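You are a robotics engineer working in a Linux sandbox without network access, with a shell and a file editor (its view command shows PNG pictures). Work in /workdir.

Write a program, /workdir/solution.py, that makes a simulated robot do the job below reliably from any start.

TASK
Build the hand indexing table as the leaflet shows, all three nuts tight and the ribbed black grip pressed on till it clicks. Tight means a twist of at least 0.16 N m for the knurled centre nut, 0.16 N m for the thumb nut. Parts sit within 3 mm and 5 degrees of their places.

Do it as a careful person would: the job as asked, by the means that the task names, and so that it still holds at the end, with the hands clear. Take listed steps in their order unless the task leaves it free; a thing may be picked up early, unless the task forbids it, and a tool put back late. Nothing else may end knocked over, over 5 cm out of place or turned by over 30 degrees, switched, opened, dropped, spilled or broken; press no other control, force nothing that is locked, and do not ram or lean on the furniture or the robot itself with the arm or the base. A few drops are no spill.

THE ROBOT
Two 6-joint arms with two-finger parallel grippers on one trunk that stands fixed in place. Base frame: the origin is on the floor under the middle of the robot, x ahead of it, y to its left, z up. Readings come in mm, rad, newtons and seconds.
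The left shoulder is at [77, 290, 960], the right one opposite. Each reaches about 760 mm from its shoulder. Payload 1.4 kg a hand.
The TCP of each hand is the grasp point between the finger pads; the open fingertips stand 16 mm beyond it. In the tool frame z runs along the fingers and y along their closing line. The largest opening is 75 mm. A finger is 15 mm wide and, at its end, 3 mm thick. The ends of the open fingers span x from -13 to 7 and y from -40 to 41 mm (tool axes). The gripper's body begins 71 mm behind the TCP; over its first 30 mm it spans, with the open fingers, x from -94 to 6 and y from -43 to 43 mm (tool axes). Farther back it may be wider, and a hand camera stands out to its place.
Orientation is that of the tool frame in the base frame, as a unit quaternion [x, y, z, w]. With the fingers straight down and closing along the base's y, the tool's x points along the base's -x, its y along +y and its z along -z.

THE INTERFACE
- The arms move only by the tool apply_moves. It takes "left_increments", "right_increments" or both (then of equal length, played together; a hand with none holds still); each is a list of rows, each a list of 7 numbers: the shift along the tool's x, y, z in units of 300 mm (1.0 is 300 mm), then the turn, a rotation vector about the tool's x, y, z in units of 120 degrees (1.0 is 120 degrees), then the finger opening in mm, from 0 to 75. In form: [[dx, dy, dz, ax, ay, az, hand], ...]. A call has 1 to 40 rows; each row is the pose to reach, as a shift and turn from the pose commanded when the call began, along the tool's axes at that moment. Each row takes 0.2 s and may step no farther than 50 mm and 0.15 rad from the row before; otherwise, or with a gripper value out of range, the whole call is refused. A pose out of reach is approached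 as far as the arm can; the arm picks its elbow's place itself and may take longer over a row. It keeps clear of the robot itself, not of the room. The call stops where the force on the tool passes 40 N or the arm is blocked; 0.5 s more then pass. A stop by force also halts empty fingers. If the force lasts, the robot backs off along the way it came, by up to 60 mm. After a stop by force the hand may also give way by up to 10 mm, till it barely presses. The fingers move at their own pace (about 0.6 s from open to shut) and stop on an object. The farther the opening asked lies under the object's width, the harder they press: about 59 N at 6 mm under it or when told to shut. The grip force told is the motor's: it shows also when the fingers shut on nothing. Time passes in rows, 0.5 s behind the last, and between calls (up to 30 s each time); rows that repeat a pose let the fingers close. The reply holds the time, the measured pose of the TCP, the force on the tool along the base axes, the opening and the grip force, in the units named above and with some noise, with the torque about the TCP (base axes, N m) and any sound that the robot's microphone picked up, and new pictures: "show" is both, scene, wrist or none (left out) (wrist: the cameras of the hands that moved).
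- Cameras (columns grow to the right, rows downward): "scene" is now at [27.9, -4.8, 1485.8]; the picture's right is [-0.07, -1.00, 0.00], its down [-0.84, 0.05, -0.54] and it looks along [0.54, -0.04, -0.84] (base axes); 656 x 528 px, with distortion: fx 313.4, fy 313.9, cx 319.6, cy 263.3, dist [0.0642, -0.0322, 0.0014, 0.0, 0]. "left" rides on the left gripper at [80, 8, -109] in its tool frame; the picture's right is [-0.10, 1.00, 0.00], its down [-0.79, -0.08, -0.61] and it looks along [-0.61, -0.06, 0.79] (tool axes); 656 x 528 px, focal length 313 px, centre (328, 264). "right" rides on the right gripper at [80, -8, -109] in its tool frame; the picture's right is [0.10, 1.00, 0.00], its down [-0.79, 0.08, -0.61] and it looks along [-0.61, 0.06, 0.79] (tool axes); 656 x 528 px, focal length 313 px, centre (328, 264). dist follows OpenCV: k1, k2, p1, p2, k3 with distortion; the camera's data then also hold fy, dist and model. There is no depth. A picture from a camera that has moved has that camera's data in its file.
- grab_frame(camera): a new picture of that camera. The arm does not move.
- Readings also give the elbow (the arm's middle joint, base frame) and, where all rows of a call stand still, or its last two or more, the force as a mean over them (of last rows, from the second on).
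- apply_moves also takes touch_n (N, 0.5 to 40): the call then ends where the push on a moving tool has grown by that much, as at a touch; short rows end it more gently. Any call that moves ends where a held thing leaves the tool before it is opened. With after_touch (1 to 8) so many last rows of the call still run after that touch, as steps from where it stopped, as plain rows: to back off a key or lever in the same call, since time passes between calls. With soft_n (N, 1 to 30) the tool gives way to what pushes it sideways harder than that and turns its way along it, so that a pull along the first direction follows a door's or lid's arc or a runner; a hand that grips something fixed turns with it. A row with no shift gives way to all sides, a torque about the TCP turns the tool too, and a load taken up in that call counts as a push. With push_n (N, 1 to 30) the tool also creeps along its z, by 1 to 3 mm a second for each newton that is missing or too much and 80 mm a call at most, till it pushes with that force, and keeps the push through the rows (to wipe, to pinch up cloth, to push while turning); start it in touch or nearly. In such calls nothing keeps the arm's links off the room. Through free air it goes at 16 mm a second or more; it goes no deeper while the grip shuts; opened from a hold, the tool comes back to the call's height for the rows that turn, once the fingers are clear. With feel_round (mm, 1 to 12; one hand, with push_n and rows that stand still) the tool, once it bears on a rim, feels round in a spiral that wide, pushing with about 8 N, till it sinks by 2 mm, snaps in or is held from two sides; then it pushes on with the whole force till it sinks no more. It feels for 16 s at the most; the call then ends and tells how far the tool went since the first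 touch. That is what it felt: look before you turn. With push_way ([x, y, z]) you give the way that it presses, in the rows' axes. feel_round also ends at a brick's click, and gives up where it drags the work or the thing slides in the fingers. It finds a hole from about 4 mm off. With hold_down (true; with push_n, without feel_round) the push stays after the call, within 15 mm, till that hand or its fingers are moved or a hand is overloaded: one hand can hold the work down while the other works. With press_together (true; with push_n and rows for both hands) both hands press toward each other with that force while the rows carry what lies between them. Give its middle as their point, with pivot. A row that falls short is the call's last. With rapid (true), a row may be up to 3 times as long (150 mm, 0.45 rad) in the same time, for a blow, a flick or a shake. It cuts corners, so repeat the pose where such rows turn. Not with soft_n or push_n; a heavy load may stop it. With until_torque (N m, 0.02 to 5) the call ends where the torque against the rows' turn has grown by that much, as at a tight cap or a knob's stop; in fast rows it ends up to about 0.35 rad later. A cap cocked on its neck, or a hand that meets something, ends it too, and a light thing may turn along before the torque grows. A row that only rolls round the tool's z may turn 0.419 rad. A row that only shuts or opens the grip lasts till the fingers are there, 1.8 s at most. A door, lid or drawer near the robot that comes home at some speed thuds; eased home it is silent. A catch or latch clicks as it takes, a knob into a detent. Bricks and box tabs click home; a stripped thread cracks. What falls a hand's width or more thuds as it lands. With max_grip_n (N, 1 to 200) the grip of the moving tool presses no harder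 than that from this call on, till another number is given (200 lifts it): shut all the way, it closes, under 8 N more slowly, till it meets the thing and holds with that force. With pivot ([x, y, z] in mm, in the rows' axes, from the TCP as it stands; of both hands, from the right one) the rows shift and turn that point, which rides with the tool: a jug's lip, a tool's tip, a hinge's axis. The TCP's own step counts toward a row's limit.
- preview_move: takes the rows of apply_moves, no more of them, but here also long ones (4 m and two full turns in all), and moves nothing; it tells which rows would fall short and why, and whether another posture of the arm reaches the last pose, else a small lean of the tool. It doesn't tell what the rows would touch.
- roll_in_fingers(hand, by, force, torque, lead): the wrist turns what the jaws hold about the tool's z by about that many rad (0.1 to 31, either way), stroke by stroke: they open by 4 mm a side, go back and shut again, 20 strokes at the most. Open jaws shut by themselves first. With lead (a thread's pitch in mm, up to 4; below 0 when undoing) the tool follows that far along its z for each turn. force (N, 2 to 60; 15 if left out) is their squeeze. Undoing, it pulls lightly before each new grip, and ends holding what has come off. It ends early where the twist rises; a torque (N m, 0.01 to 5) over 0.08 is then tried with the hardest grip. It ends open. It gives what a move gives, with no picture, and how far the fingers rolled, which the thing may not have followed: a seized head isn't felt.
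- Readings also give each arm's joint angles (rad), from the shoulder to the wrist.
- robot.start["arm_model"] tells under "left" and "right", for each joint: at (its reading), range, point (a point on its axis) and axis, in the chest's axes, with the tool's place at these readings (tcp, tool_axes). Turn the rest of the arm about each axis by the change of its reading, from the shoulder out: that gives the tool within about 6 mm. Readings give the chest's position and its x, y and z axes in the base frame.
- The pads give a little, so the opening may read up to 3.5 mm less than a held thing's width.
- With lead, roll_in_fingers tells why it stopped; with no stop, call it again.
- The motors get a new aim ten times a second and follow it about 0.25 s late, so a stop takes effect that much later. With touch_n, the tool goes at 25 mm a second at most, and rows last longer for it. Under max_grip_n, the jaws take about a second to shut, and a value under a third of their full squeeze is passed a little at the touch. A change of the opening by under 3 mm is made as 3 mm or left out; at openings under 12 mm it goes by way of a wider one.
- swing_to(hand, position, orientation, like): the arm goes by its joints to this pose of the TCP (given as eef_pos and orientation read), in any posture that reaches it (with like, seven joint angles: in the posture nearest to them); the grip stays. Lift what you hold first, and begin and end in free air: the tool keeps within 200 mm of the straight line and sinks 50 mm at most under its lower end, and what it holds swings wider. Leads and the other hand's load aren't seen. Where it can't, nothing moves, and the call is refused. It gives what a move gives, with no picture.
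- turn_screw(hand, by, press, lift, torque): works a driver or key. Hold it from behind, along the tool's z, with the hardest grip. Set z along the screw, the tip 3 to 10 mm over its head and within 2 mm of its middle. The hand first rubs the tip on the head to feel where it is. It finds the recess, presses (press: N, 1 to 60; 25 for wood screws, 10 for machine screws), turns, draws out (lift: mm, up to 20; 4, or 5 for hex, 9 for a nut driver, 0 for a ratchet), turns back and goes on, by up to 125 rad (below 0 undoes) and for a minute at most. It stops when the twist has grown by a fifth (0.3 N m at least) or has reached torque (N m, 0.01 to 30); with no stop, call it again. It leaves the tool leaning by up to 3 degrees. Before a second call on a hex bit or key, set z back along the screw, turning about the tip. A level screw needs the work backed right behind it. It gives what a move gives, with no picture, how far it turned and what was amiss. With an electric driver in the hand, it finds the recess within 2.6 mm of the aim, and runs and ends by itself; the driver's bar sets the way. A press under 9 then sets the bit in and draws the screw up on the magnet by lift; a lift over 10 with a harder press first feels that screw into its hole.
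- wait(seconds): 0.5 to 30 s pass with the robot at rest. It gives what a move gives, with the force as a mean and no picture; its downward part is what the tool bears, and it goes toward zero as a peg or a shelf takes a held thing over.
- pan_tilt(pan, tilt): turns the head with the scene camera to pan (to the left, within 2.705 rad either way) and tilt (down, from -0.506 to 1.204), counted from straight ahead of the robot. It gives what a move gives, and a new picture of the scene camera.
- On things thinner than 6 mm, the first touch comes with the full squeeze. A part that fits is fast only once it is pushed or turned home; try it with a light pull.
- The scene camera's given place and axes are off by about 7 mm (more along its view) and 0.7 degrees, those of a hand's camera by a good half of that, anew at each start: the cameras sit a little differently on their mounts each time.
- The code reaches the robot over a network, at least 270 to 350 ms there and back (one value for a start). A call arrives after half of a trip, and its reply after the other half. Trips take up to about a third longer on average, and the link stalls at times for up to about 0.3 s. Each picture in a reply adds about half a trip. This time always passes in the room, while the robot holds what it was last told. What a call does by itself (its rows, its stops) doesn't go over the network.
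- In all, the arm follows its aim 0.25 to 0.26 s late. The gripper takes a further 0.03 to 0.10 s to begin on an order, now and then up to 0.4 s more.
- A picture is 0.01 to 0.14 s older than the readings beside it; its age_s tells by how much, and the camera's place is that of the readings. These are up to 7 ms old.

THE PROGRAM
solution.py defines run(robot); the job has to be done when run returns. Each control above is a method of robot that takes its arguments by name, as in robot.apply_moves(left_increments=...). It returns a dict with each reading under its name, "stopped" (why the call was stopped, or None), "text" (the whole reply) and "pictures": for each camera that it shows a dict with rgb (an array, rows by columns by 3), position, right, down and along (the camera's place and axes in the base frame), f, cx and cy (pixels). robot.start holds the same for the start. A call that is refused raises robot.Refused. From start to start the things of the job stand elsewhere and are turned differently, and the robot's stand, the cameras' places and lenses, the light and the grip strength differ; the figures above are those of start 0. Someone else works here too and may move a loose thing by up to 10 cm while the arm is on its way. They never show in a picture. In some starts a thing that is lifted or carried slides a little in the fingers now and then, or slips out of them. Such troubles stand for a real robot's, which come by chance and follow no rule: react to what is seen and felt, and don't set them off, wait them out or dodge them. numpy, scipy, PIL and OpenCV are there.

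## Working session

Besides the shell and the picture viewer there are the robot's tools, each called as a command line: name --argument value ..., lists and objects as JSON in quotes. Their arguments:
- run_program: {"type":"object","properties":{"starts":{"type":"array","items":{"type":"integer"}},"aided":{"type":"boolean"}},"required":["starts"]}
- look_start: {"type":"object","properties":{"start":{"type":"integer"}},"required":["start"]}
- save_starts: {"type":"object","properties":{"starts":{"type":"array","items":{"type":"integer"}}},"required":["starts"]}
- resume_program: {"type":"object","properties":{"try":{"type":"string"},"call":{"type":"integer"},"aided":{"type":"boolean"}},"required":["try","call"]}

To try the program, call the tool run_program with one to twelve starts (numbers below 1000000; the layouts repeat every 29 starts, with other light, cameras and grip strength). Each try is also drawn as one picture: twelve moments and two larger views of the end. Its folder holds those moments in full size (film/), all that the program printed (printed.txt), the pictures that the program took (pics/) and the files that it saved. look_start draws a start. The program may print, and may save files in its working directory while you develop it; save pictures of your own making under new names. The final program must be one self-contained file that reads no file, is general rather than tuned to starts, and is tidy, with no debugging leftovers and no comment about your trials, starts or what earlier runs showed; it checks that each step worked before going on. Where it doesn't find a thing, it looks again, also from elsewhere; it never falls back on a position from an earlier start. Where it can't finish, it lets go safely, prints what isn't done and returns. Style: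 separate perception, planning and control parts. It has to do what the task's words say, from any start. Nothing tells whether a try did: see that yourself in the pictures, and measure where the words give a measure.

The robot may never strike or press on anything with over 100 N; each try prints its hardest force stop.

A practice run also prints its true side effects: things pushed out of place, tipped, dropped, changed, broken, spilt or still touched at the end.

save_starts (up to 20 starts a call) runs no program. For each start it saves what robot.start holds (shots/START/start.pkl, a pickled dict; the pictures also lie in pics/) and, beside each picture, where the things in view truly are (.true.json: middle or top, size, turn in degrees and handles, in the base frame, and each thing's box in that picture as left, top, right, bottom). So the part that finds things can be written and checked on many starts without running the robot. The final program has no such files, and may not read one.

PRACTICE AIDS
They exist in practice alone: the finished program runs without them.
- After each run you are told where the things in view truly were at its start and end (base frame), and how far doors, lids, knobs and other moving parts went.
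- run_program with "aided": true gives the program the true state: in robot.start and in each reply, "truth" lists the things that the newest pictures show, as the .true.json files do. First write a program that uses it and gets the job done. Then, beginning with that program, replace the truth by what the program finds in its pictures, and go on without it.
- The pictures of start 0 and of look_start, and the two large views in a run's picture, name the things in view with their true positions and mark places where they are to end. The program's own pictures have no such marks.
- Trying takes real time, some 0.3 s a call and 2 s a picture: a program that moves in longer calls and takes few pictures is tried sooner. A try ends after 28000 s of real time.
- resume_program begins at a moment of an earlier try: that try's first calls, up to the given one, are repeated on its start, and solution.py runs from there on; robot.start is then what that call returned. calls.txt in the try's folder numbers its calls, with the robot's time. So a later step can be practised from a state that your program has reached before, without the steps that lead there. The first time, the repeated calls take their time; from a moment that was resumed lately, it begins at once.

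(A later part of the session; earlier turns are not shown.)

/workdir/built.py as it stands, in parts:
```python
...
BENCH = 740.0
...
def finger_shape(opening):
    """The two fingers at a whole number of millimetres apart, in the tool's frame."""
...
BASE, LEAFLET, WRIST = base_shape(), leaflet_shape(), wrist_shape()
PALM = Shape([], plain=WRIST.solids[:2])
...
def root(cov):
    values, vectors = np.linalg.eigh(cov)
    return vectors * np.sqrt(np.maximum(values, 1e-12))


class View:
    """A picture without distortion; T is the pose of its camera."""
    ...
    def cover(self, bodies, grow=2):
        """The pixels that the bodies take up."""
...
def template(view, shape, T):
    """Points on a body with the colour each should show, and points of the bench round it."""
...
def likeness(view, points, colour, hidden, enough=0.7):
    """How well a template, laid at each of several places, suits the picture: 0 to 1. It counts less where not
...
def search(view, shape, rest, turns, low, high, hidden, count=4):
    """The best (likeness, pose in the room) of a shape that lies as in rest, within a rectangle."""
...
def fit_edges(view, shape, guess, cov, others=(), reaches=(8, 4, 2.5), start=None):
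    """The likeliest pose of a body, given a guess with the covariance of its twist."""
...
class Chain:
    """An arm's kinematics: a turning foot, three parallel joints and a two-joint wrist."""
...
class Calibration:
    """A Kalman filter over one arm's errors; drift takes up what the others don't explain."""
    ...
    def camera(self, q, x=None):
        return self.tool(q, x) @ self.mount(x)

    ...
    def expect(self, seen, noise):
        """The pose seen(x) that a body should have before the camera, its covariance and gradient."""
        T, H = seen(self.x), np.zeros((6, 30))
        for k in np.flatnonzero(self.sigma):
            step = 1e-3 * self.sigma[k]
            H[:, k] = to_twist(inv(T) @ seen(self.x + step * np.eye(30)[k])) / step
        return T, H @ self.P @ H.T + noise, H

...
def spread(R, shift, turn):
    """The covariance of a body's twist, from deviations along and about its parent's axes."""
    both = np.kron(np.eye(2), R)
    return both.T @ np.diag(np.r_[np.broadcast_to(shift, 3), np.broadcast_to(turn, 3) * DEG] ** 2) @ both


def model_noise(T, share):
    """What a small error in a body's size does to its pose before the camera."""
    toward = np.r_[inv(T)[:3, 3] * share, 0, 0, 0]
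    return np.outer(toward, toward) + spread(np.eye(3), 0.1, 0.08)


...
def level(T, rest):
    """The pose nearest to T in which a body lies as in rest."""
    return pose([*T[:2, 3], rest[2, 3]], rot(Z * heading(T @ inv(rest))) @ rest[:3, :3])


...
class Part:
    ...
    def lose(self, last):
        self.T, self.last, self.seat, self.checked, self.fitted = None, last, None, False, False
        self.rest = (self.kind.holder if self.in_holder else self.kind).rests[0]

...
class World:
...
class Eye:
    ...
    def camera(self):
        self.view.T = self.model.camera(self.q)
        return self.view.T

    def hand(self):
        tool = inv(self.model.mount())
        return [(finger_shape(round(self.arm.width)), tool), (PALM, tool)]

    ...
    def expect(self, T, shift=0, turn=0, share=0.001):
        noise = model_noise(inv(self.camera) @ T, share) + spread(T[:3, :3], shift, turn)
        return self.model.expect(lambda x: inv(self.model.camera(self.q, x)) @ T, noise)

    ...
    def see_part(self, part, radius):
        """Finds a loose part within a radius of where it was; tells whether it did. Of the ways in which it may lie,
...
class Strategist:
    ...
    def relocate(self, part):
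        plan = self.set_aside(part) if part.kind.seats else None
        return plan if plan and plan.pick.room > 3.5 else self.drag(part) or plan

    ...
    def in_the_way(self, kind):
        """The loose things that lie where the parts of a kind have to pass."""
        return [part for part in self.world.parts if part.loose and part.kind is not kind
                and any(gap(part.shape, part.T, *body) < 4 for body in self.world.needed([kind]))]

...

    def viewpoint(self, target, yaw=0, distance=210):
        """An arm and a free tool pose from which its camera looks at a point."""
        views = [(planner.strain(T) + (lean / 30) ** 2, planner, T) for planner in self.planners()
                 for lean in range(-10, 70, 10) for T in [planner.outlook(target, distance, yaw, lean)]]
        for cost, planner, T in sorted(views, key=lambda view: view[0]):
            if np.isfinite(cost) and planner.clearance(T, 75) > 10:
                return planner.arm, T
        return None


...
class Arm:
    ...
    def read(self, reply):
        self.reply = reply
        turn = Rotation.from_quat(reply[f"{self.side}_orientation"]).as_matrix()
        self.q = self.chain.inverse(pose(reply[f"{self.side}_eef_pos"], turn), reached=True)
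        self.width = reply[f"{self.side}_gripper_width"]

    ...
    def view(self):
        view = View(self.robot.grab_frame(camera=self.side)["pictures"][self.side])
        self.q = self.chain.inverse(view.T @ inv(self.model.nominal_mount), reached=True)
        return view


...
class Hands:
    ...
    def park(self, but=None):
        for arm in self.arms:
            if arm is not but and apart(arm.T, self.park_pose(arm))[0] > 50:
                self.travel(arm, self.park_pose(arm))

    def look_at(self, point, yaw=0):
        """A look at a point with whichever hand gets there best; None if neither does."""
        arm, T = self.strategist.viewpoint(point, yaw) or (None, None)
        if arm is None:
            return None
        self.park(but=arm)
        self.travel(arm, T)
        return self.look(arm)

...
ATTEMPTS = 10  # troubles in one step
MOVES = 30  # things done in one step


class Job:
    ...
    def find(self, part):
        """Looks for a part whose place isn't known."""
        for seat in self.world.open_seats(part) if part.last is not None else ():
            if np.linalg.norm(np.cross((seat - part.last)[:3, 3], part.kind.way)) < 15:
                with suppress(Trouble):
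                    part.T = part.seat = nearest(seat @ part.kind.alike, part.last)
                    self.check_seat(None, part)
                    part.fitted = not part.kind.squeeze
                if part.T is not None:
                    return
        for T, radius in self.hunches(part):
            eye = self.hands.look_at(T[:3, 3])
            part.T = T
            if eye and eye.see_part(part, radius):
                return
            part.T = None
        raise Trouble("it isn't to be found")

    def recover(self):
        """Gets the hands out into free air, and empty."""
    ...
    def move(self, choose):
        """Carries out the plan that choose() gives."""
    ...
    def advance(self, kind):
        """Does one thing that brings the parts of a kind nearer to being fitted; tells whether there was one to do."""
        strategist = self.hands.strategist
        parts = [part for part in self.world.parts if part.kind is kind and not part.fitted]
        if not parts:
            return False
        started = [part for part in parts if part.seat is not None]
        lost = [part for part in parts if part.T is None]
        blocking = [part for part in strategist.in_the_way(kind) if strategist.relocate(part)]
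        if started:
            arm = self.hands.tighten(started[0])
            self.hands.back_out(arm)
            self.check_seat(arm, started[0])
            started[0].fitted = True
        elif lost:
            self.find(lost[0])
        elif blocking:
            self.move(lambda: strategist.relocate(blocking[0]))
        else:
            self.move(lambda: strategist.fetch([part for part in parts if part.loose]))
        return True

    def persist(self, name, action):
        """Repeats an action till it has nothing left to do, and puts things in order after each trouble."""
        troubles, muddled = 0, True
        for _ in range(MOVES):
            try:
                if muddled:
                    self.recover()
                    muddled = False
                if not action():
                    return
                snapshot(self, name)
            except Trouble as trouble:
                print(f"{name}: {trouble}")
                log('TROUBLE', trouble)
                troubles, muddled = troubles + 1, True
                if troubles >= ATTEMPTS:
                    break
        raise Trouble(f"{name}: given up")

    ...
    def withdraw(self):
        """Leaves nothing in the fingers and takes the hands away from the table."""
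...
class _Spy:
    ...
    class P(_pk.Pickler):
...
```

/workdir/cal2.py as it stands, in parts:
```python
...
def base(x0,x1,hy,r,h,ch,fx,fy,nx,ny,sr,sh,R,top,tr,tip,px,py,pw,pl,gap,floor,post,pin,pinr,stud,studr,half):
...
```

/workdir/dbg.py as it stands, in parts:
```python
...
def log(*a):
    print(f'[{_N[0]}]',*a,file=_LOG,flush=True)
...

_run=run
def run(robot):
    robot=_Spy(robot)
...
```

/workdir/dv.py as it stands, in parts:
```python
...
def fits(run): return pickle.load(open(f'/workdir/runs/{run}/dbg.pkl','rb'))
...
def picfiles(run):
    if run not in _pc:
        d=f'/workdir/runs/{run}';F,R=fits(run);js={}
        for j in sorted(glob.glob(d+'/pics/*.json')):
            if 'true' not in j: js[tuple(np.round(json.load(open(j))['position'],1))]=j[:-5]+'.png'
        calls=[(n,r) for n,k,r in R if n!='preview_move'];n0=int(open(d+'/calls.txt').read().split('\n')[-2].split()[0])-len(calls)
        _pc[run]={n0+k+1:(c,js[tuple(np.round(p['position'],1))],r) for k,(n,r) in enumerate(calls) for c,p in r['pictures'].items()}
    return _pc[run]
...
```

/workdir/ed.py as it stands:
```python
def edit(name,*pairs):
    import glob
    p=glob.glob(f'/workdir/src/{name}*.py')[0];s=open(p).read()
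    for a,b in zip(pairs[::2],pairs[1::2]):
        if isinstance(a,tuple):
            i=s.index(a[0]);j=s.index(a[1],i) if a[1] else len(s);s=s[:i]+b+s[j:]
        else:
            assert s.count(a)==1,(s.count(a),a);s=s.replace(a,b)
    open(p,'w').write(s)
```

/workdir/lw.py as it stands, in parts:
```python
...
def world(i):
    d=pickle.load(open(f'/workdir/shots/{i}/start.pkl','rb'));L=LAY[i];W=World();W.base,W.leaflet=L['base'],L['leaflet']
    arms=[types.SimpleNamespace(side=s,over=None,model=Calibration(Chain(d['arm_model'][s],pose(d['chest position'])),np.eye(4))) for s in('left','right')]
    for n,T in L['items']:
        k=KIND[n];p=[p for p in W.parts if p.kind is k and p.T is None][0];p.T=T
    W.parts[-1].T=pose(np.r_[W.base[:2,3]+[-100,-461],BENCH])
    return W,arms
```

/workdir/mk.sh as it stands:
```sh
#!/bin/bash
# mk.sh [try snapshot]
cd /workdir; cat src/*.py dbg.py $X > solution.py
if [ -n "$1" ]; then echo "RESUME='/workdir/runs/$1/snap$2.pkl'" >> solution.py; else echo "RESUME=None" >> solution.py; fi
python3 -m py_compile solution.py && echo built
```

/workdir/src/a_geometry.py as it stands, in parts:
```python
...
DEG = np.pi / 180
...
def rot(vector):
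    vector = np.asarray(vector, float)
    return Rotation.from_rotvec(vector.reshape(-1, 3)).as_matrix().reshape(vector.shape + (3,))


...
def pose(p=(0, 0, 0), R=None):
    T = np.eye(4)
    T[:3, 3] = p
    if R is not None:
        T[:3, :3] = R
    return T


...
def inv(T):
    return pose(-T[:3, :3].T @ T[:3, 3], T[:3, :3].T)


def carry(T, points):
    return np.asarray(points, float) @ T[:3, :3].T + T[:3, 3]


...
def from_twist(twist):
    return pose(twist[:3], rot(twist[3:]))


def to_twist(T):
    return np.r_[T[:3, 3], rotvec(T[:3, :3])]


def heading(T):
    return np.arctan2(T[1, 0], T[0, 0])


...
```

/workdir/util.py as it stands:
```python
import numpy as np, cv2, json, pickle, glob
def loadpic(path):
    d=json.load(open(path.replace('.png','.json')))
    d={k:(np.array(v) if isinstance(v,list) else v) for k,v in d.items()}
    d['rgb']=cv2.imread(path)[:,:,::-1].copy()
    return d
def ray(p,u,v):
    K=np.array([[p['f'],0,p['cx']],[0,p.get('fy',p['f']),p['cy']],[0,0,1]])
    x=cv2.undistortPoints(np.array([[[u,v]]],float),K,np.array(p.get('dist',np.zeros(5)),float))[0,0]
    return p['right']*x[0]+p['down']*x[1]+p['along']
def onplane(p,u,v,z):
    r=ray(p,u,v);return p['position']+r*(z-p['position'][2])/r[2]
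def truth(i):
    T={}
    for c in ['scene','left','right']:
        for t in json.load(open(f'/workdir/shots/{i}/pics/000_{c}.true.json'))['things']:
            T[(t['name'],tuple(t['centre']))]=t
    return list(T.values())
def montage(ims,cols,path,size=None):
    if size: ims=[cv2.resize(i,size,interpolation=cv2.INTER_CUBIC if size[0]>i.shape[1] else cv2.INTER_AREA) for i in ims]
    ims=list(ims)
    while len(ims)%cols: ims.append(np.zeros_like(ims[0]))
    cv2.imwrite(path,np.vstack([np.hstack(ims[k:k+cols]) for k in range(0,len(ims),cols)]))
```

View /workdir/m.png

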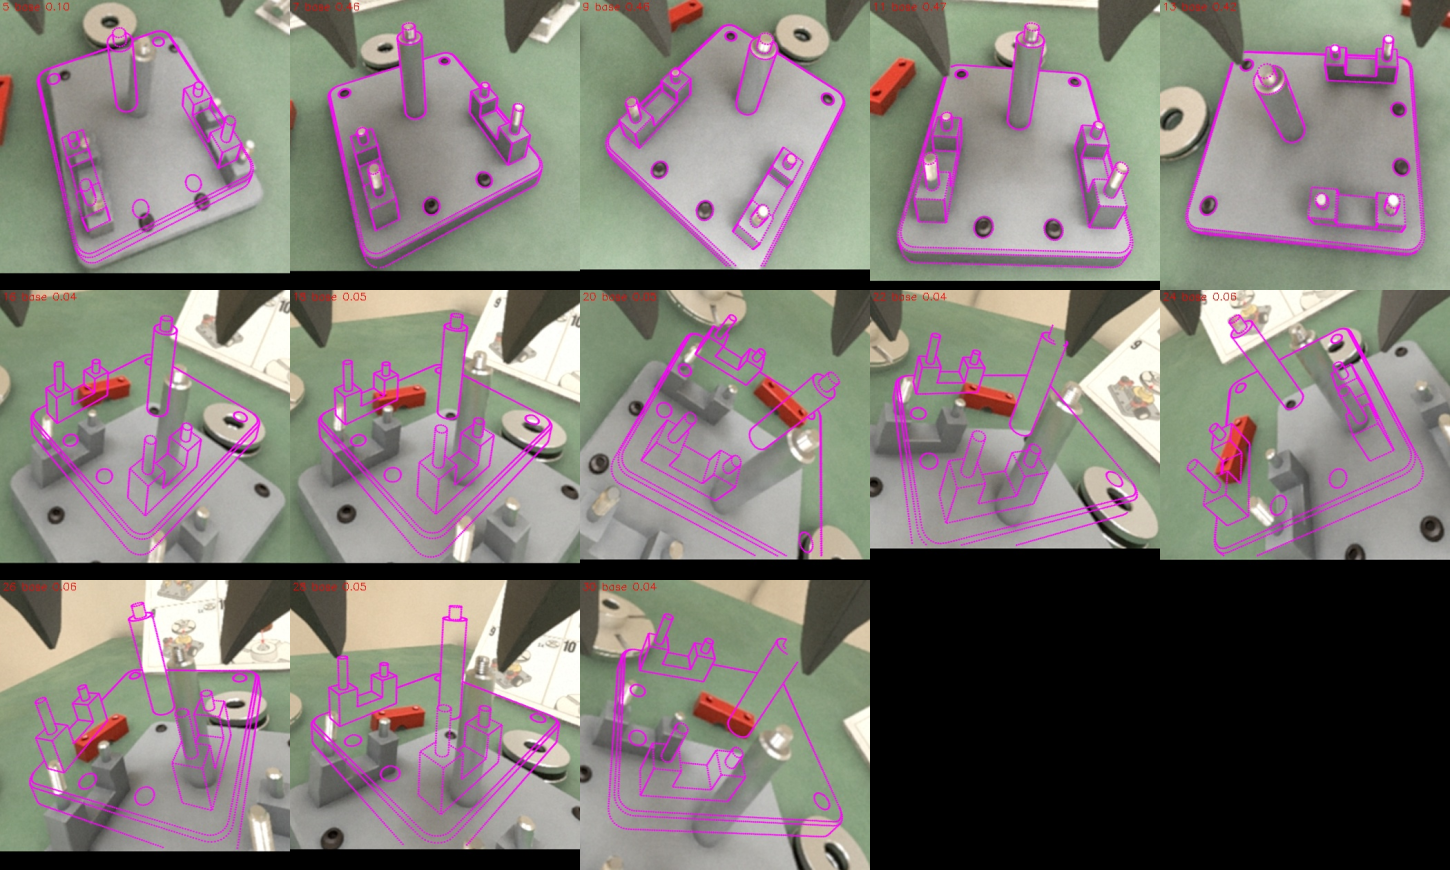

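```bash
cd /workdir; export OMP_NUM_THREADS=1 OPENBLAS_NUM_THREADS=1; cat dv.py; ls runs/032_start62 runs/032_start62/pics | head -70
```

```text
# offline: the program with its dev tools, and snapshots of tries
import glob,sys,pickle,json,time,types,os
os.makedirs('/tmp/dv',exist_ok=True);_cwd=os.getcwd();os.chdir('/tmp/dv')
_src=''.join(open(f).read() for f in sorted(glob.glob('/workdir/src/*.py')))+open('/workdir/dbg.py').read()
open('/workdir/built.py','w').write(_src)
_m=types.ModuleType('solution');sys.modules['solution']=_m;_m.RESUME=None
exec(compile(_src,'/workdir/built.py','exec'),_m.__dict__);os.chdir(_cwd)
_m_=_m;globals().update({k:v for k,v in _m.__dict__.items() if not k.startswith('__')})
sys.path.insert(0,'/workdir');import util
from util import montage
def snap(run,n=None):
    ns=sorted(int(f.split('snap')[-1][:-4]) for f in glob.glob(f'/workdir/runs/{run}/snap*.pkl'))
    k=max(x for x in ns if n is None or x<=n);return restore(f'/workdir/runs/{run}/snap{k}.pkl',None)[0]
def fits(run): return pickle.load(open(f'/workdir/runs/{run}/dbg.pkl','rb'))
nm={id(PLATFORM):'platf',id(WRIST):'wrist',**_m._name}
def why(P,T,op):
    r=[]
    for n,sh,m in(('fing',finger_shape(round(op)),0),('wrist',WRIST,6)):
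        r.append((round(float(carry(T,sh.corners)[:,2].min()-BENCH-m),1),n,'bench'))
        for o,w in P.bodies: r.append((round(float(gap(sh,T,o,w,25)-m),1),n,nm.get(id(o))))
    return min(r,key=lambda e:e[0])
_pc={}
def picfiles(run):
    if run not in _pc:
        d=f'/workdir/runs/{run}';F,R=fits(run);js={}
        for j in sorted(glob.glob(d+'/pics/*.json')):
            if 'true' not in j: js[tuple(np.round(json.load(open(j))['position'],1))]=j[:-5]+'.png'
        calls=[(n,r) for n,k,r in R if n!='preview_move'];n0=int(open(d+'/calls.txt').read().split('\n')[-2].split()[0])-len(calls)
        _pc[run]={n0+k+1:(c,js[tuple(np.round(p['position'],1))],r) for k,(n,r) in enumerate(calls) for c,p in r['pictures'].items()}
    return _pc[run]
def eye_at(J,run,n):
    side,f,_=picfiles(run)[n];arm=J.hands.arms[side=='right']
    F,R=fits(run);arm.width=[x for x in F if x['n']==n][0]['width']
    v=View(util.loadpic(f));arm.q=arm.chain.inverse(v.T@inv(arm.model.nominal_mount));e=Eye(arm,v,J.world);e.see_base();return e
runs/032_start62:
calls.txt
dbg.pkl
film
film.png
log.txt
o0005_base.jpg
o0007_base.jpg
o0009_base.jpg
o0011_base.jpg
o0013_base.jpg
o0016_base.jpg
o0018_base.jpg
o0020_base.jpg
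o0022_base.jpg
o0024_base.jpg
o0026_base.jpg
o0028_base.jpg
o0030_base.jpg
pics
printed.txt
solution.py

runs/032_start62/pics:
000_left.json
000_left.png
000_right.json
000_right.png
000_scene.json
000_scene.png
004_scene.json
004_scene.png
007_left.json
007_left.png
009_left.json
009_left.png
012_left.json
012_left.png
014_left.json
014_left.png
017_left.json
017_left.png
022_right.json
022_right.png
024_right.json
024_right.png
027_right.json
027_right.png
029_right.json
029_right.png
032_right.json
032_right.png
034_right.json
034_right.png
037_right.json
037_right.png
039_right.json
039_right.png
```

```bash
cd /workdir; export OMP_NUM_THREADS=1 OPENBLAS_NUM_THREADS=1; cat util.py | head -40; cat > t5.py <<'E'
from dv import *
run='032_start62';F,R=fits(run)
d=pickle.load(open('/workdir/shots/4/start.pkl','rb'))
W=World();f=[x for x in F if x['n']==13][0];W.base=level(f['cam']@f['T'],pose(BENCH*Z));print(W.base[:3,3],heading(W.base)/DEG)
ims=[]
for x in [x for x in F if x['side']=='right']:
    side,fn,rep=picfiles(run)[x['n']];v=View(util.loadpic(fn));v.T=x['cam'];tool=inv(x['mount']);hand=[(finger_shape(75),tool),(PALM,tool)]
    found=search(v,BASE,pose(BENCH*Z),heading(W.base)+np.array([-0.15,0.15]),W.base[:2,3]-90,W.base[:2,3]+70,v.cover(hand),2)
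    out=[]
    for s,T in found:
        ft=fit_edges(v,BASE,inv(v.T)@T,spread(np.eye(3),15,5),hand,(20,12,6,3.5,2.5))
        out.append((round(s,2),(T-W.base)[:2,3].round(),round(heading(T)/DEG),round(ft.support,2),(to_twist(inv(W.base)@v.T@ft.T)*[1,1,1,57,57,57]).round()))
    print(x['n'],*out)
E
python3 t5.py
```

```text
import numpy as np, cv2, json, pickle, glob
def loadpic(path):
    d=json.load(open(path.replace('.png','.json')))
    d={k:(np.array(v) if isinstance(v,list) else v) for k,v in d.items()}
    d['rgb']=cv2.imread(path)[:,:,::-1].copy()
    return d
def ray(p,u,v):
    K=np.array([[p['f'],0,p['cx']],[0,p.get('fy',p['f']),p['cy']],[0,0,1]])
    x=cv2.undistortPoints(np.array([[[u,v]]],float),K,np.array(p.get('dist',np.zeros(5)),float))[0,0]
    return p['right']*x[0]+p['down']*x[1]+p['along']
def onplane(p,u,v,z):
    r=ray(p,u,v);return p['position']+r*(z-p['position'][2])/r[2]
def truth(i):
    T={}
    for c in ['scene','left','right']:
        for t in json.load(open(f'/workdir/shots/{i}/pics/000_{c}.true.json'))['things']:
            T[(t['name'],tuple(t['centre']))]=t
    return list(T.values())
def montage(ims,cols,path,size=None):
    if size: ims=[cv2.resize(i,size,interpolation=cv2.INTER_CUBIC if size[0]>i.shape[1] else cv2.INTER_AREA) for i in ims]
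    ims=list(ims)
    while len(ims)%cols: ims.append(np.zeros_like(ims[0]))
    cv2.imwrite(path,np.vstack([np.hstack(ims[k:k+cols]) for k in range(0,len(ims),cols)]))
[572.64 139.16 740.  ] 1.031872227227322
16 (np.float64(0.63), array([-22., -48.]), 10, np.float64(0.08), array([-29., -47.,   6.,  -1.,  -1.,  11.])) (np.float64(0.17), array([-78.,  44.]), -8, np.float64(0.06), array([-73.,  66., -30.,  -2.,   4.,  -9.]))
18 (np.float64(0.59), array([-22., -40.]), 10, np.float64(0.1), array([-25., -42.,  -4.,   2.,   1.,   6.])) (np.float64(0.18), array([ 58., -16.]), 10, np.float64(0.07), array([ 66., -15., -14.,  -5.,  10.,  12.]))
20 (np.float64(0.64), array([-22., -40.]), 10, np.float64(0.08), array([-24., -40.,  -8.,   0.,  -2.,   7.])) (np.float64(0.24), array([-78.,  20.]), -8, np.float64(0.05), array([-76.,  34.,  -8.,   2.,   2.,  -3.]))
22 (np.float64(0.3), array([-62.,  -4.]), -8, np.float64(0.05), array([-64.,   4.,  -9.,  -3.,   0., -11.])) (np.float64(0.27), array([ 26., -20.]), -8, np.float64(0.04), array([ 31., -22.,   2.,  -2.,  -5.,  -9.]))
24 (np.float64(0.6), array([-22., -36.]), -8, np.float64(0.13), array([-28., -33.,  -0.,  -2.,   5.,  -2.])) (np.float64(0.17), array([50., 20.]), -8, np.float64(0.06), array([ 66.,  31., -21.,   1.,   1.,  -2.]))
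26 (np.float64(0.48), array([ -6., -32.]), 10, np.float64(0.09), array([ -9., -29.,   3.,   1.,  -5.,   9.]))
28 (np.float64(0.31), array([ -6., -36.]), -8, np.float64(0.05), array([  1., -33.,   0.,  -3.,  -5.,  -6.]))
30 (np.float64(0.61), array([-22., -36.]), -8, np.float64(0.12), array([-24., -30., -13.,  -4.,   5.,  -4.])) (np.float64(0.21), array([-62.,  36.]), -8, np.float64(0.05), array([-62.,  30.,  11.,  -0.,   3.,  -6.]))
```

```bash
cd /workdir; export OMP_NUM_THREADS=1 OPENBLAS_NUM_THREADS=1
python3 - <<'E'
from ed import edit
edit('c','def edge_normals(view, T, edges):','''def home_in(view, shape, guess, cov, hidden, count):
    """Some poses in which a body's colours suit the picture best, bred from a very uncertain guess."""
    random, spread = np.random.default_rng(0), root(cov)
    mean, scatter = np.zeros(6), 1.6 * np.eye(6)
    for _ in range(7):
        T = guess @ from_twist(spread @ mean)
        points, colour = template(view, shape, T)
        trials = mean + random.standard_normal((900, 6)) @ scatter.T
        twists = trials @ spread.T
        moved = carry(inv(T), points) @ rot(twists[:, 3:]).transpose(0, 2, 1) + twists[:, None, :3]
        score = likeness(view, carry(guess, moved), colour, hidden) - 0.003 * (trials ** 2).sum(1)
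        best = trials[np.argsort(-score)[:60]]
        mean, scatter = best.mean(0), 1.15 * root(np.cov(best.T))
    return [guess @ from_twist(spread @ trial) for trial in (mean, *best[:count - 1])]


def edge_normals(view, T, edges):''')
E
cat > t5.py <<'E'
from dv import *
d=pickle.load(open('/workdir/shots/4/start.pkl','rb'))
def prior(x,base):
    m=Calibration(Chain(d['arm_model'][x['side']],pose(d['chest position'])),x['mount']);m.P[:6,:6]*=0.05
    b=m.camera(x['q'])@x['T']
    return m.expect(lambda s:inv(m.camera(x['q'],s))@b,model_noise(x['T'],0.001))[1]
def new(v,T,cov,hand):
    fs=[fit_edges(v,BASE,T,cov,hand,(20,12,6,3.5,2.5),s) for s in home_in(v,BASE,T,cov,v.cover(hand),3)]
    return fs
run='032_start62';F,R=fits(run)
W=World();f=[x for x in F if x['n']==13][0];W.base=level(f['cam']@f['T'],pose(BENCH*Z))
for x in [x for x in F if x['side']=='right']:
    side,fn,rep=picfiles(run)[x['n']];v=View(util.loadpic(fn));tool=inv(x['mount']);hand=[(finger_shape(75),tool),(PALM,tool)]
    T=inv(x['cam'])@W.base;cov=prior(x,W.base);t=time.time();fs=new(v,T,cov,hand)
    b=max(fs,key=lambda f:f.support);tw=to_twist(inv(T)@b.T)
    print(x['n'],[round(f.support,2) for f in fs],(tw*[1,1,1,57,57,57]).round(),'mahal %.1f'%np.sqrt(tw@np.linalg.solve(cov,tw)),'%.1fs'%(time.time()-t))
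E
python3 t5.py
```

```text
16 [np.float64(0.49), np.float64(0.49), np.float64(0.49)] [-34. -48. -11.  -3.   6.  -3.] mahal 2.6 0.5s
18 [np.float64(0.47), np.float64(0.47), np.float64(0.47)] [-32. -47. -14.  -2.   6.  -3.] mahal 2.6 0.5s
20 [np.float64(0.5), np.float64(0.5), np.float64(0.5)] [-21. -55.  -9.  -3.   5.  -3.] mahal 2.8 0.5s
22 [np.float64(0.07), np.float64(0.06), np.float64(0.07)] [-16. -20. -30.  -8.   2.   2.] mahal 2.4 0.5s
24 [np.float64(0.47), np.float64(0.12), np.float64(0.47)] [-37. -34. -12.  -2.   6.  -4.] mahal 2.7 0.5s
26 [np.float64(0.1), np.float64(0.16), np.float64(0.16)] [ -9. -40. -26.  -1.  11.  -3.] mahal 4.0 0.5s
28 [np.float64(0.05), np.float64(0.04), np.float64(0.05)] [ -5.  16. -47.  -3.   3.   5.] mahal 2.9 0.5s
30 [np.float64(0.14), np.float64(0.14), np.float64(0.14)] [-24. -29. -14.  -2.   3.  -3.] mahal 1.6 0.6s
```

```bash
cd /workdir; export OMP_NUM_THREADS=1 OPENBLAS_NUM_THREADS=1
python3 - <<'E'
from ed import edit
edit('f',('''            found = search(self.view, BASE, pose(BENCH * Z), heading(base)''','''        fit = max(fits, key=lambda fit: fit.support)
        if fit.support > 0.35 and fit.count > 120'''),'''            fits += [fit_edges(self.view, BASE, T, cov, self.hand(), (20, 12, 6, 3.5, 2.5), rough)
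                     for rough in home_in(self.view, BASE, T, cov, self.view.cover(self.hand()), 3)]
''')
E
cat > t6.py <<'E'
exec(open('t5.py').read().split("run='032")[0])
rng=np.random.default_rng(0);tot=[0,0]
for run in sorted(os.listdir('runs')):
    if run<'027' or not os.path.exists(f'runs/{run}/dbg.pkl'): continue
    F,R=fits(run);out=[]
    for side in ('left','right'):
        xs=[x for x in F if x['side']==side and x['what']=='see_base' and x['support']>.35 and x['n']<40]
        if not xs: continue
        x=xs[0];_,fn,rep=picfiles(run)[x['n']];v=View(util.loadpic(fn));tool=inv(x['mount']);hand=[(finger_shape(75),tool),(PALM,tool)]
        cov=prior(x,None)
        for k in range(3):
            u=rng.standard_normal(6)*1.3;T=x['T']@from_twist(root(cov)@u);fs=new(v,T,cov,hand);ok=[int(f.support>.35) for f in fs];out.append((round(np.linalg.norm(u),1),sum(ok)));tot[0]+=any(ok);tot[1]+=1
    print(run,*[f'{a}:{b}' for a,b in out],flush=True)
print(tot)
E
python3 t6.py
```

```text
027_start12 1.2:3 2.9:3 3.7:3 2.5:3 2.0:3 1.6:3
027_start16 3.5:3 3.8:3 3.4:3 2.7:3 2.9:3 4.1:3
027_start18 3.6:3 3.1:3 3.6:3 2.7:3 3.0:3 2.8:3
027_start19 3.1:3 3.1:3 2.6:3 2.8:3 3.3:3 3.6:3
027_start20 3.1:3 2.4:3 3.6:3 3.1:3 3.1:3 3.5:3
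027_start4 1.8:3 3.7:3 3.2:3 2.8:3 2.8:3 3.4:3
027_start6 5.0:3 2.6:3 3.6:3 5.5:3 3.2:3 3.7:3
027_start8 2.5:3 3.7:3 2.5:3 4.5:3 2.8:3 4.3:3
027_start9 3.0:3 2.5:3 5.3:3 1.2:3 2.8:3 2.3:3
028_start21 1.5:3 2.3:3 3.4:3 2.7:3 4.2:3 2.6:3
028_start22 3.8:3 1.8:3 3.0:3 3.1:3 2.4:3 1.6:3
028_start23 2.8:3 4.5:3 4.2:3 2.0:3 4.1:3 3.7:3
028_start24 3.3:3 3.3:3 2.4:3 1.7:3 3.7:3 2.7:3
028_start25 4.0:3 5.5:0 3.1:3 2.3:3 3.1:3 3.5:3
028_start26 2.2:3 2.3:3 4.3:3 2.9:3 3.2:3 3.6:3
028_start27 2.6:3 1.7:3 3.1:3 2.7:3 2.5:3 2.9:3
028_start28 2.6:3 1.7:3 3.1:3 3.3:3 3.9:3 2.1:3
029_start12 3.8:0 3.6:0 3.4:0 2.8:2 2.9:3 3.7:3
030_start62 2.9:3 2.2:3 4.4:3 2.1:3 2.9:3 2.7:3
030_start64 2.5:3 4.1:3 2.8:3 3.5:3 2.2:3 3.3:3
030_start66 1.9:3 3.6:3 2.7:3 4.3:3 2.6:3 4.2:3
030_start70 3.8:3 2.9:3 3.7:3 4.0:3 3.7:3 2.2:3
030_start78 2.7:3 2.2:3 1.4:3 2.7:3 2.9:3 1.8:3
032_start62 1.8:3 1.4:3 2.1:3
032_start78 3.6:3 1.2:3 3.6:3 2.1:3 2.3:3 1.5:3
[143, 147]
```

```bash
cd /workdir; for r in runs/02[5-9]_* runs/03*; do [ -f $r/log.txt ] && awk -v r=$r '/==/{last=$0} /TROUBLE|MISS/{print r, substr(last,1,45), "|", substr($0,1,110)}' $r/log.txt; done | sed 's/runs\///' | grep -v "032_start78" | cut -c1-200
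```

```text
025_start0 [283] == thumb nut right final lean 0 t 755.9 | [301] TROUBLE it doesn't catch its thread
025_start0 [312] == thumb nut left final lean 20 t 824.0 | [333] TROUBLE there is no free way for the right arm
025_start0 [312] == thumb nut left final lean 20 t 824.0 | [333] TROUBLE there is no free way for the right arm
025_start0 [312] == thumb nut left final lean 20 t 824.0 | [333] TROUBLE there is no free way for the right arm
025_start0 [312] == thumb nut left final lean 20 t 824.0 | [333] TROUBLE there is no free way for the right arm
025_start0 [312] == thumb nut left final lean 20 t 824.0 | [333] TROUBLE there is no free way for the right arm
025_start0 [312] == thumb nut left final lean 20 t 824.0 | [333] TROUBLE there is no free way for the right arm
025_start0 [312] == thumb nut left final lean 20 t 824.0 | [333] TROUBLE there is no free way for the right arm
025_start0 [312] == thumb nut left final lean 20 t 824.0 | [333] TROUBLE there is no free way for the right arm
025_start0 [312] == thumb nut left final lean 20 t 824.0 | [333] TROUBLE there is no free way for the right arm
025_start0 [312] == thumb nut left final lean 20 t 824.0 | [333] TROUBLE there is no free way for the right arm
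025_start0 [312] == thumb nut left final lean 20 t 824.0 | [333] TROUBLE there is no free way for the right arm
025_start0 [312] == thumb nut left final lean 20 t 824.0 | [333] TROUBLE there is no free way for the right arm
025_start14 [205] == thumb nut right final lean 10 t 475. | [265] TROUBLE the left arm stopped: stopped in row 25 (left hand): the held thing left the tool; the commanded
025_start14 [205] == thumb nut right final lean 10 t 475. | [267] TROUBLE there is no free way for the left arm
025_start14 [205] == thumb nut right final lean 10 t 475. | [267] TROUBLE there is no free way for the left arm
025_start14 [205] == thumb nut right final lean 10 t 475. | [267] TROUBLE there is no free way for the left arm
025_start14 [205] == thumb nut right final lean 10 t 475. | [267] TROUBLE there is no free way for the left arm
025_start14 [205] == thumb nut right final lean 10 t 475. | [267] TROUBLE there is no free way for the left arm
025_start14 [205] == thumb nut right final lean 10 t 475. | [267] TROUBLE there is no free way for the left arm
025_start14 [205] == thumb nut right final lean 10 t 475. | [267] TROUBLE there is no free way for the left arm
025_start14 [205] == thumb nut right final lean 10 t 475. | [267] TROUBLE there is no free way for the left arm
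025_start14 [205] == thumb nut right final lean 10 t 475. | [267] TROUBLE there is no free way for the left arm
025_start14 [205] == thumb nut right final lean 10 t 475. | [267] TROUBLE there is no free way for the left arm
025_start14 [205] == thumb nut right final lean 10 t 475. | [267] TROUBLE there is no free way for the left arm
025_start14 [205] == thumb nut right final lean 10 t 475. | [267] TROUBLE there is no free way for the left arm
025_start17 [80] == half shell right final lean 10 t 208. | [106] TROUBLE as it truly lies, it can't be taken in the way that was planned
025_start17 [271] == thumb nut right final lean 0 t 734.2 | [273] TROUBLE it doesn't lie as it did a moment ago
025_start2 [75] == half shell right final lean 15 t 185. | [94] TROUBLE as it truly lies, it can't be taken in the way that was planned
025_start2 [268] == thumb nut left final lean 0 t 689.7 | [270] TROUBLE it doesn't lie as it did a moment ago
025_start2 [276] == thumb nut left final lean 10 t 712.4 | [293] TROUBLE it doesn't catch its thread
025_start2 [422] == centre nut left final lean 5 t 1132. | [478] TROUBLE the left arm stopped: stopped in row 26 (left hand): the held thing left the tool; the commanded
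025_start2 [422] == centre nut left final lean 5 t 1132. | [487] TROUBLE the left arm stopped: stopped in row 13 (left hand): the held thing left the tool; the commanded
026_start32 [380] == centre nut left final lean 5 t 1089. | [382] TROUBLE it doesn't lie as it did a moment ago
026_start32 [380] == centre nut left final lean 5 t 1089. | [386] TROUBLE it isn't where it was
026_start32 [380] == centre nut left final lean 5 t 1089. | [390] TROUBLE it isn't to be found
026_start32 [380] == centre nut left final lean 5 t 1089. | [394] TROUBLE it isn't to be found
026_start32 [380] == centre nut left final lean 5 t 1089. | [398] TROUBLE it isn't to be found
026_start32 [380] == centre nut left final lean 5 t 1089. | [402] TROUBLE it isn't to be found
026_start32 [380] == centre nut left final lean 5 t 1089. | [406] TROUBLE it isn't to be found
026_start34 [29] == thrust bearing left final lean 20 t 1 | [31] TROUBLE it doesn't lie as it did a moment ago
026_start36 [79] == half shell right final lean 10 t 226. | [97] TROUBLE there is no way to take it
026_start36 [79] == half shell right final lean 10 t 226. | [97] TROUBLE there is no way to take it
026_start36 [79] == half shell right final lean 10 t 226. | [97] TROUBLE there is no way to take it
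026_start36 [79] == half shell right final lean 10 t 226. | [97] TROUBLE there is no way to take it
026_start36 [79] == half shell right final lean 10 t 226. | [97] TROUBLE there is no way to take it
026_start36 [79] == half shell right final lean 10 t 226. | [97] TROUBLE there is no way to take it
026_start36 [79] == half shell right final lean 10 t 226. | [97] TROUBLE there is no way to take it
026_start36 [79] == half shell right final lean 10 t 226. | [97] TROUBLE there is no way to take it
026_start36 [79] == half shell right final lean 10 t 226. | [97] TROUBLE there is no way to take it
026_start36 [79] == half shell right final lean 10 t 226. | [97] TROUBLE there is no way to take it
026_start36 [79] == half shell right final lean 10 t 226. | [97] TROUBLE there is no way to take it
026_start36 [79] == half shell right final lean 10 t 226. | [97] TROUBLE there is no way to take it
026_start36 [79] == half shell right final lean 10 t 226. | [97] TROUBLE there is no way to take it
026_start40 [140] == saddle clamp left final lean 30 t 38 | [159] TROUBLE there is no way to take it
026_start40 [140] == saddle clamp left final lean 30 t 38 | [159] TROUBLE there is no way to take it
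026_start40 [140] == saddle clamp left final lean 30 t 38 | [159] TROUBLE there is no way to take it
026_start40 [140] == saddle clamp left final lean 30 t 38 | [159] TROUBLE there is no way to take it
026_start40 [140] == saddle clamp left final lean 30 t 38 | [159] TROUBLE there is no way to take it
026_start40 [140] == saddle clamp left final lean 30 t 38 | [159] TROUBLE there is no way to take it
026_start40 [140] == saddle clamp left final lean 30 t 38 | [159] TROUBLE there is no way to take it
026_start40 [140] == saddle clamp left final lean 30 t 38 | [159] TROUBLE there is no way to take it
026_start40 [140] == saddle clamp left final lean 30 t 38 | [159] TROUBLE there is no way to take it
026_start40 [140] == saddle clamp left final lean 30 t 38 | [159] TROUBLE there is no way to take it
026_start40 [140] == saddle clamp left final lean 30 t 38 | [159] TROUBLE there is no way to take it
026_start40 [140] == saddle clamp left final lean 30 t 38 | [159] TROUBLE there is no way to take it
026_start40 [140] == saddle clamp left final lean 30 t 38 | [159] TROUBLE there is no way to take it
026_start44 [27] == thrust bearing left final lean 25 t 9 | [29] TROUBLE it doesn't lie as it did a moment ago
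026_start44 [138] == half shell right final lean 10 t 359 | [139] TROUBLE the right arm stopped: right hand out of reach, approached as far as the arm can
026_start44 [141] == half shell right final lean 15 t 365 | [142] TROUBLE the right arm stopped: right hand out of reach, approached as far as the arm can
027_start12 [135] == worm shaft left final lean 62 t 325. | [137] TROUBLE it doesn't lie as it did a moment ago
027_start12 [168] == saddle clamp left final lean 20 t 39 | [193] TROUBLE there is no way to take it
027_start12 [168] == saddle clamp left final lean 20 t 39 | [193] TROUBLE there is no way to take it
027_start12 [168] == saddle clamp left final lean 20 t 39 | [193] TROUBLE there is no way to take it
027_start12 [168] == saddle clamp left final lean 20 t 39 | [193] TROUBLE there is no way to take it
027_start12 [168] == saddle clamp left final lean 20 t 39 | [193] TROUBLE there is no way to take it
027_start12 [168] == saddle clamp left final lean 20 t 39 | [193] TROUBLE there is no way to take it
027_start12 [168] == saddle clamp left final lean 20 t 39 | [193] TROUBLE there is no way to take it
027_start16 [150] == saddle clamp right final lean 15 t 3 | [156] TROUBLE the fingers closed to 12.0 mm instead of 48
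027_start18 [50] == worm wheel left final lean 10 t 128.2 | [56] TROUBLE the left arm stopped: stopped in row 5 (left hand): the held thing left the tool; the commanded p
027_start18 [85] == half shell left final lean 10 t 207.2 | [123] TROUBLE as it truly lies, it can't be taken in the way that was planned
027_start18 [188] == saddle clamp right final lean 15 t 4 | [204] TROUBLE there is no way to take it
027_start18 [188] == saddle clamp right final lean 15 t 4 | [204] TROUBLE there is no way to take it
027_start18 [188] == saddle clamp right final lean 15 t 4 | [204] TROUBLE there is no way to take it
027_start18 [188] == saddle clamp right final lean 15 t 4 | [204] TROUBLE there is no way to take it
027_start18 [188] == saddle clamp right final lean 15 t 4 | [204] TROUBLE there is no way to take it
027_start18 [188] == saddle clamp right final lean 15 t 4 | [204] TROUBLE there is no way to take it
027_start18 [188] == saddle clamp right final lean 15 t 4 | [204] TROUBLE there is no way to take it
027_start19 [129] == worm shaft left final lean 48 t 320. | [131] TROUBLE it doesn't lie as it did a moment ago
027_start19 [366] == face plate left final lean 0 t 1002. | [387] TROUBLE it isn't where it was
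027_start19 [366] == face plate left final lean 0 t 1002. | [391] TROUBLE it isn't to be found
027_start19 [366] == face plate left final lean 0 t 1002. | [395] TROUBLE it isn't to be found
027_start19 [366] == face plate left final lean 0 t 1002. | [399] TROUBLE it isn't to be found
027_start19 [366] == face plate left final lean 0 t 1002. | [403] TROUBLE it isn't to be found
027_start19 [366] == face plate left final lean 0 t 1002. | [407] TROUBLE it isn't to be found
027_start19 [366] == face plate left final lean 0 t 1002. | [411] TROUBLE it isn't to be found
027_start20 [27] == thrust bearing left final lean 20 t 8 | [36] TROUBLE it has slid too far in the fingers
027_start4  | [25] TROUBLE there is no way to take it
027_start4  | [25] TROUBLE there is no way to take it
027_start4  | [25] TROUBLE there is no way to take it
027_start4  | [25] TROUBLE there is no way to take it
027_start4  | [25] TROUBLE there is no way to take it
027_start4  | [25] TROUBLE there is no way to take it
027_start4  | [25] TROUBLE there is no way to take it
027_start6 [51] == worm wheel left final lean 20 t 140.1 | [73] TROUBLE there is no way to take it
027_start6 [51] == worm wheel left final lean 20 t 140.1 | [73] TROUBLE there is no way to take it
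027_start6 [51] == worm wheel left final lean 20 t 140.1 | [73] TROUBLE there is no way to take it
027_start6 [51] == worm wheel left final lean 20 t 140.1 | [73] TROUBLE there is no way to take it
027_start6 [51] == worm wheel left final lean 20 t 140.1 | [73] TROUBLE there is no way to take it
027_start6 [51] == worm wheel left final lean 20 t 140.1 | [73] TROUBLE there is no way to take it
027_start6 [51] == worm wheel left final lean 20 t 140.1 | [73] TROUBLE there is no way to take it
027_start8 [74] == half shell right final lean 10 t 189. | [97] TROUBLE as it truly lies, it can't be taken in the way that was planned
027_start8 [74] == half shell right final lean 10 t 189. | [97] TROUBLE there is no way to take it
027_start8 [74] == half shell right final lean 10 t 189. | [97] TROUBLE there is no way to take it
027_start8 [74] == half shell right final lean 10 t 189. | [97] TROUBLE there is no way to take it
027_start8 [74] == half shell right final lean 10 t 189. | [97] TROUBLE there is no way to take it
027_start8 [74] == half shell right final lean 10 t 189. | [97] TROUBLE there is no way to take it
027_start8 [74] == half shell right final lean 10 t 189. | [97] TROUBLE there is no way to take it
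027_start9 [350] == face plate left final lean 0 t 961.5 | [369] TROUBLE there is no way to take it
027_start9 [350] == face plate left final lean 0 t 961.5 | [369] TROUBLE there is no way to take it
027_start9 [350] == face plate left final lean 0 t 961.5 | [369] TROUBLE there is no way to take it
027_start9 [350] == face plate left final lean 0 t 961.5 | [369] TROUBLE there is no way to take it
027_start9 [350] == face plate left final lean 0 t 961.5 | [369] TROUBLE there is no way to take it
027_start9 [350] == face plate left final lean 0 t 961.5 | [369] TROUBLE there is no way to take it
027_start9 [350] == face plate left final lean 0 t 961.5 | [369] TROUBLE there is no way to take it
028_start21 [160] == saddle clamp right final lean 25 t 3 | [180] TROUBLE as it truly lies, it can't be taken in the way that was planned
028_start22 [75] == half shell left final lean 10 t 190.5 | [104] TROUBLE there is no way to take it
028_start22 [75] == half shell left final lean 10 t 190.5 | [104] TROUBLE there is no way to take it
028_start22 [75] == half shell left final lean 10 t 190.5 | [104] TROUBLE there is no way to take it
028_start22 [75] == half shell left final lean 10 t 190.5 | [104] TROUBLE there is no way to take it
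028_start22 [75] == half shell left final lean 10 t 190.5 | [104] TROUBLE there is no way to take it
028_start22 [75] == half shell left final lean 10 t 190.5 | [104] TROUBLE there is no way to take it
028_start22 [75] == half shell left final lean 10 t 190.5 | [104] TROUBLE there is no way to take it
028_start26 [153] == worm shaft left final lean 45 t 356. | [161] TROUBLE it isn't seen in the fingers
028_start26 [153] == worm shaft left final lean 45 t 356. | [162] TROUBLE there is no place to lay it down
028_start26 [153] == worm shaft left final lean 45 t 356. | [163] TROUBLE there is no place to lay it down
028_start26 [153] == worm shaft left final lean 45 t 356. | [164] TROUBLE there is no place to lay it down
028_start26 [153] == worm shaft left final lean 45 t 356. | [165] TROUBLE there is no place to lay it down
028_start26 [153] == worm shaft left final lean 45 t 356. | [166] TROUBLE there is no place to lay it down
028_start26 [153] == worm shaft left final lean 45 t 356. | [167] TROUBLE there is no place to lay it down
028_start27 [49] == worm wheel left final lean 5 t 129.4 | [54] TROUBLE the left arm stopped: stopped in row 5 (left hand): the held thing left the tool; the commanded p
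028_start27 [49] == worm wheel left final lean 5 t 129.4 | [61] TROUBLE it isn't where it was
028_start27 [92] == half shell right final lean 10 t 230. | [115] TROUBLE there is no way to take it
028_start27 [92] == half shell right final lean 10 t 230. | [115] TROUBLE there is no way to take it
028_start27 [92] == half shell right final lean 10 t 230. | [115] TROUBLE there is no way to take it
028_start27 [92] == half shell right final lean 10 t 230. | [115] TROUBLE there is no way to take it
028_start27 [92] == half shell right final lean 10 t 230. | [115] TROUBLE there is no way to take it
028_start27 [92] == half shell right final lean 10 t 230. | [115] TROUBLE there is no way to take it
028_start27 [92] == half shell right final lean 10 t 230. | [115] TROUBLE there is no way to take it
028_start28 [76] == half shell left final lean 10 t 195.2 | [119] TROUBLE as it truly lies, it can't be taken in the way that was planned
028_start28 [76] == half shell left final lean 10 t 195.2 | [122] TROUBLE as it truly lies, it can't be taken in the way that was planned
028_start28 [76] == half shell left final lean 10 t 195.2 | [122] TROUBLE there is no way to take it
028_start28 [76] == half shell left final lean 10 t 195.2 | [122] TROUBLE there is no way to take it
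028_start28 [76] == half shell left final lean 10 t 195.2 | [122] TROUBLE there is no way to take it
028_start28 [76] == half shell left final lean 10 t 195.2 | [122] TROUBLE there is no way to take it
028_start28 [76] == half shell left final lean 10 t 195.2 | [122] TROUBLE there is no way to take it
030_start62 [270] == thumb nut left final lean 30 t 645.1 | [278] TROUBLE the left arm stopped: stopped in row 7 (left hand): the held thing left the tool; the commanded 
030_start62 [291] == thumb nut left final lean 20 t 704.0 | [307] MISS it doesn't catch its thread
030_start62 [291] == thumb nut left final lean 20 t 704.0 | [319] MISS it doesn't catch its thread
030_start62 [291] == thumb nut left final lean 20 t 704.0 | [330] MISS it doesn't catch its thread
030_start62 [291] == thumb nut left final lean 20 t 704.0 | [330] TROUBLE it doesn't catch its thread
030_start62 [342] == thumb nut left final lean 5 t 821.3 | [359] MISS it doesn't catch its thread
030_start62 [342] == thumb nut left final lean 5 t 821.3 | [371] MISS it doesn't catch its thread
030_start62 [342] == thumb nut left final lean 5 t 821.3 | [383] MISS it doesn't catch its thread
030_start62 [342] == thumb nut left final lean 5 t 821.3 | [383] TROUBLE it doesn't catch its thread
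030_start62 [395] == thumb nut left final lean 0 t 944.7 | [411] MISS it doesn't catch its thread
030_start62 [395] == thumb nut left final lean 0 t 944.7 | [423] MISS it doesn't catch its thread
030_start62 [395] == thumb nut left final lean 0 t 944.7 | [434] MISS it doesn't catch its thread
030_start62 [395] == thumb nut left final lean 0 t 944.7 | [434] TROUBLE it doesn't catch its thread
030_start62 [446] == thumb nut left final lean 10 t 1064. | [462] MISS it doesn't catch its thread
030_start62 [446] == thumb nut left final lean 10 t 1064. | [473] MISS it doesn't catch its thread
030_start62 [446] == thumb nut left final lean 10 t 1064. | [484] MISS it doesn't catch its thread
030_start62 [446] == thumb nut left final lean 10 t 1064. | [484] TROUBLE it doesn't catch its thread
030_start62 [496] == thumb nut left final lean 15 t 1179. | [512] MISS it doesn't catch its thread
030_start62 [496] == thumb nut left final lean 15 t 1179. | [523] MISS it doesn't catch its thread
030_start62 [496] == thumb nut left final lean 15 t 1179. | [535] MISS it doesn't catch its thread
030_start62 [496] == thumb nut left final lean 15 t 1179. | [535] TROUBLE it doesn't catch its thread
030_start62 [547] == thumb nut left final lean 5 t 1300.0 | [563] MISS it doesn't catch its thread
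030_start62 [547] == thumb nut left final lean 5 t 1300.0 | [575] MISS it doesn't catch its thread
030_start62 [547] == thumb nut left final lean 5 t 1300.0 | [586] MISS it doesn't catch its thread
030_start62 [547] == thumb nut left final lean 5 t 1300.0 | [586] TROUBLE it doesn't catch its thread
030_start62 [676] == thumb nut left final lean 5 t 1681.7 | [693] MISS it doesn't catch its thread
030_start62 [676] == thumb nut left final lean 5 t 1681.7 | [704] MISS it doesn't catch its thread
030_start62 [676] == thumb nut left final lean 5 t 1681.7 | [716] MISS it doesn't catch its thread
030_start62 [676] == thumb nut left final lean 5 t 1681.7 | [716] TROUBLE it doesn't catch its thread
030_start62 [742] == thumb nut left final lean 5 t 1837.3 | [759] MISS it doesn't catch its thread
030_start62 [742] == thumb nut left final lean 5 t 1837.3 | [771] MISS it doesn't catch its thread
030_start62 [742] == thumb nut left final lean 5 t 1837.3 | [783] MISS it doesn't catch its thread
030_start62 [742] == thumb nut left final lean 5 t 1837.3 | [783] TROUBLE it doesn't catch its thread
030_start62 [795] == thumb nut left final lean 0 t 1956.7 | [810] MISS it doesn't catch its thread
030_start62 [795] == thumb nut left final lean 0 t 1956.7 | [821] MISS it doesn't catch its thread
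030_start62 [795] == thumb nut left final lean 0 t 1956.7 | [833] MISS it doesn't catch its thread
030_start62 [795] == thumb nut left final lean 0 t 1956.7 | [833] TROUBLE it doesn't catch its thread
030_start64 [47] == half shell right DRAG lean 35 t 132.4 | [49] TROUBLE it doesn't lie as it did a moment ago
030_start70 [141] == worm shaft left final lean 48 t 342. | [143] TROUBLE it doesn't lie as it did a moment ago
030_start70 [197] == saddle clamp right DRAG lean 60 t 47 | [207] TROUBLE the fingertips slide over it
030_start70 [259] == thumb nut left final lean 5 t 628.7 | [318] TROUBLE the fingers closed to 0.0 mm instead of 24
```

```bash
cd /workdir; export OMP_NUM_THREADS=1 OPENBLAS_NUM_THREADS=1
python3 - <<'E'
from ed import edit
edit('i','''    def look_at(self, point, yaw=0):''','''    def look_at(self, point, yaw=0, distance=210):''','self.strategist.viewpoint(point, yaw) or','self.strategist.viewpoint(point, yaw, distance) or')
edit('g','def viewpoint(self, target, yaw=0, distance=210):','def viewpoint(self, target, yaw, distance):')
edit('j','''            eye = self.hands.look_at(T[:3, 3])
            part.T = T
            if eye and eye.see_part(part, radius):
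                return
            part.T = None
''','''            eye = self.hands.look_at(T[:3, 3])
            part.T = T
            if eye and eye.see_part(part, radius):
                eye = self.hands.look_at(part.middle, 40, 180)
                if not eye or eye.see_part(part, 15):
                    return
            part.lose(part.last)
''',
'''        blocking = [part for part in strategist.in_the_way(kind) if strategist.relocate(part)]
        if started:''','''        if started:''',
'''        elif blocking:
            self.move(lambda: strategist.relocate(blocking[0]))''','''        elif blocking := next(filter(strategist.relocate, strategist.in_the_way(kind)), None):
            self.move(lambda: strategist.relocate(blocking))''',
'''            except Trouble as trouble:
                print(f"{name}: {trouble}")''','''            except SETBACKS as trouble:
                print(f"{name}: {trouble}")''',
'''            with suppress(Trouble):
                self.recover()
                self.hands.park()''','''            with suppress(*SETBACKS):
                self.recover()
                self.hands.park()''',
('''    except Trouble as trouble:
        print(trouble)''',None),'''    except SETBACKS as trouble:
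        print(trouble)
    job.withdraw()
    missing = [part.kind.name for part in job.world.parts if part.kind.seats and not part.fitted]
    print("Not fitted: " + ", ".join(missing) if missing else "The table is built.")
''',
'''MOVES = 30  # things done in one step
''','''MOVES = 30  # things done in one step
SETBACKS = (Trouble, ValueError)  # the latter comes from a fit or a plan that has no numerical solution
''')
s=open('dbg.py').read()
s=s.replace("_run=run\n","SETBACKS=(Trouble,)\n_run=run\n");open('dbg.py','w').write(s)
E
cat > tr.sh <<'E'
#!/bin/bash
# tr.sh prefix : troubles of the tries
for r in runs/$1*; do [ -f $r/log.txt ] && awk -v r=$r '/==/{last=$0} /TROUBLE|MISS|Traceback|Error/{print substr(r,6), substr(last,1,42), "|", substr($0,1,120)}' $r/log.txt | uniq; done
E
chmod +x tr.sh; ./mk.sh
```

```text
built
```

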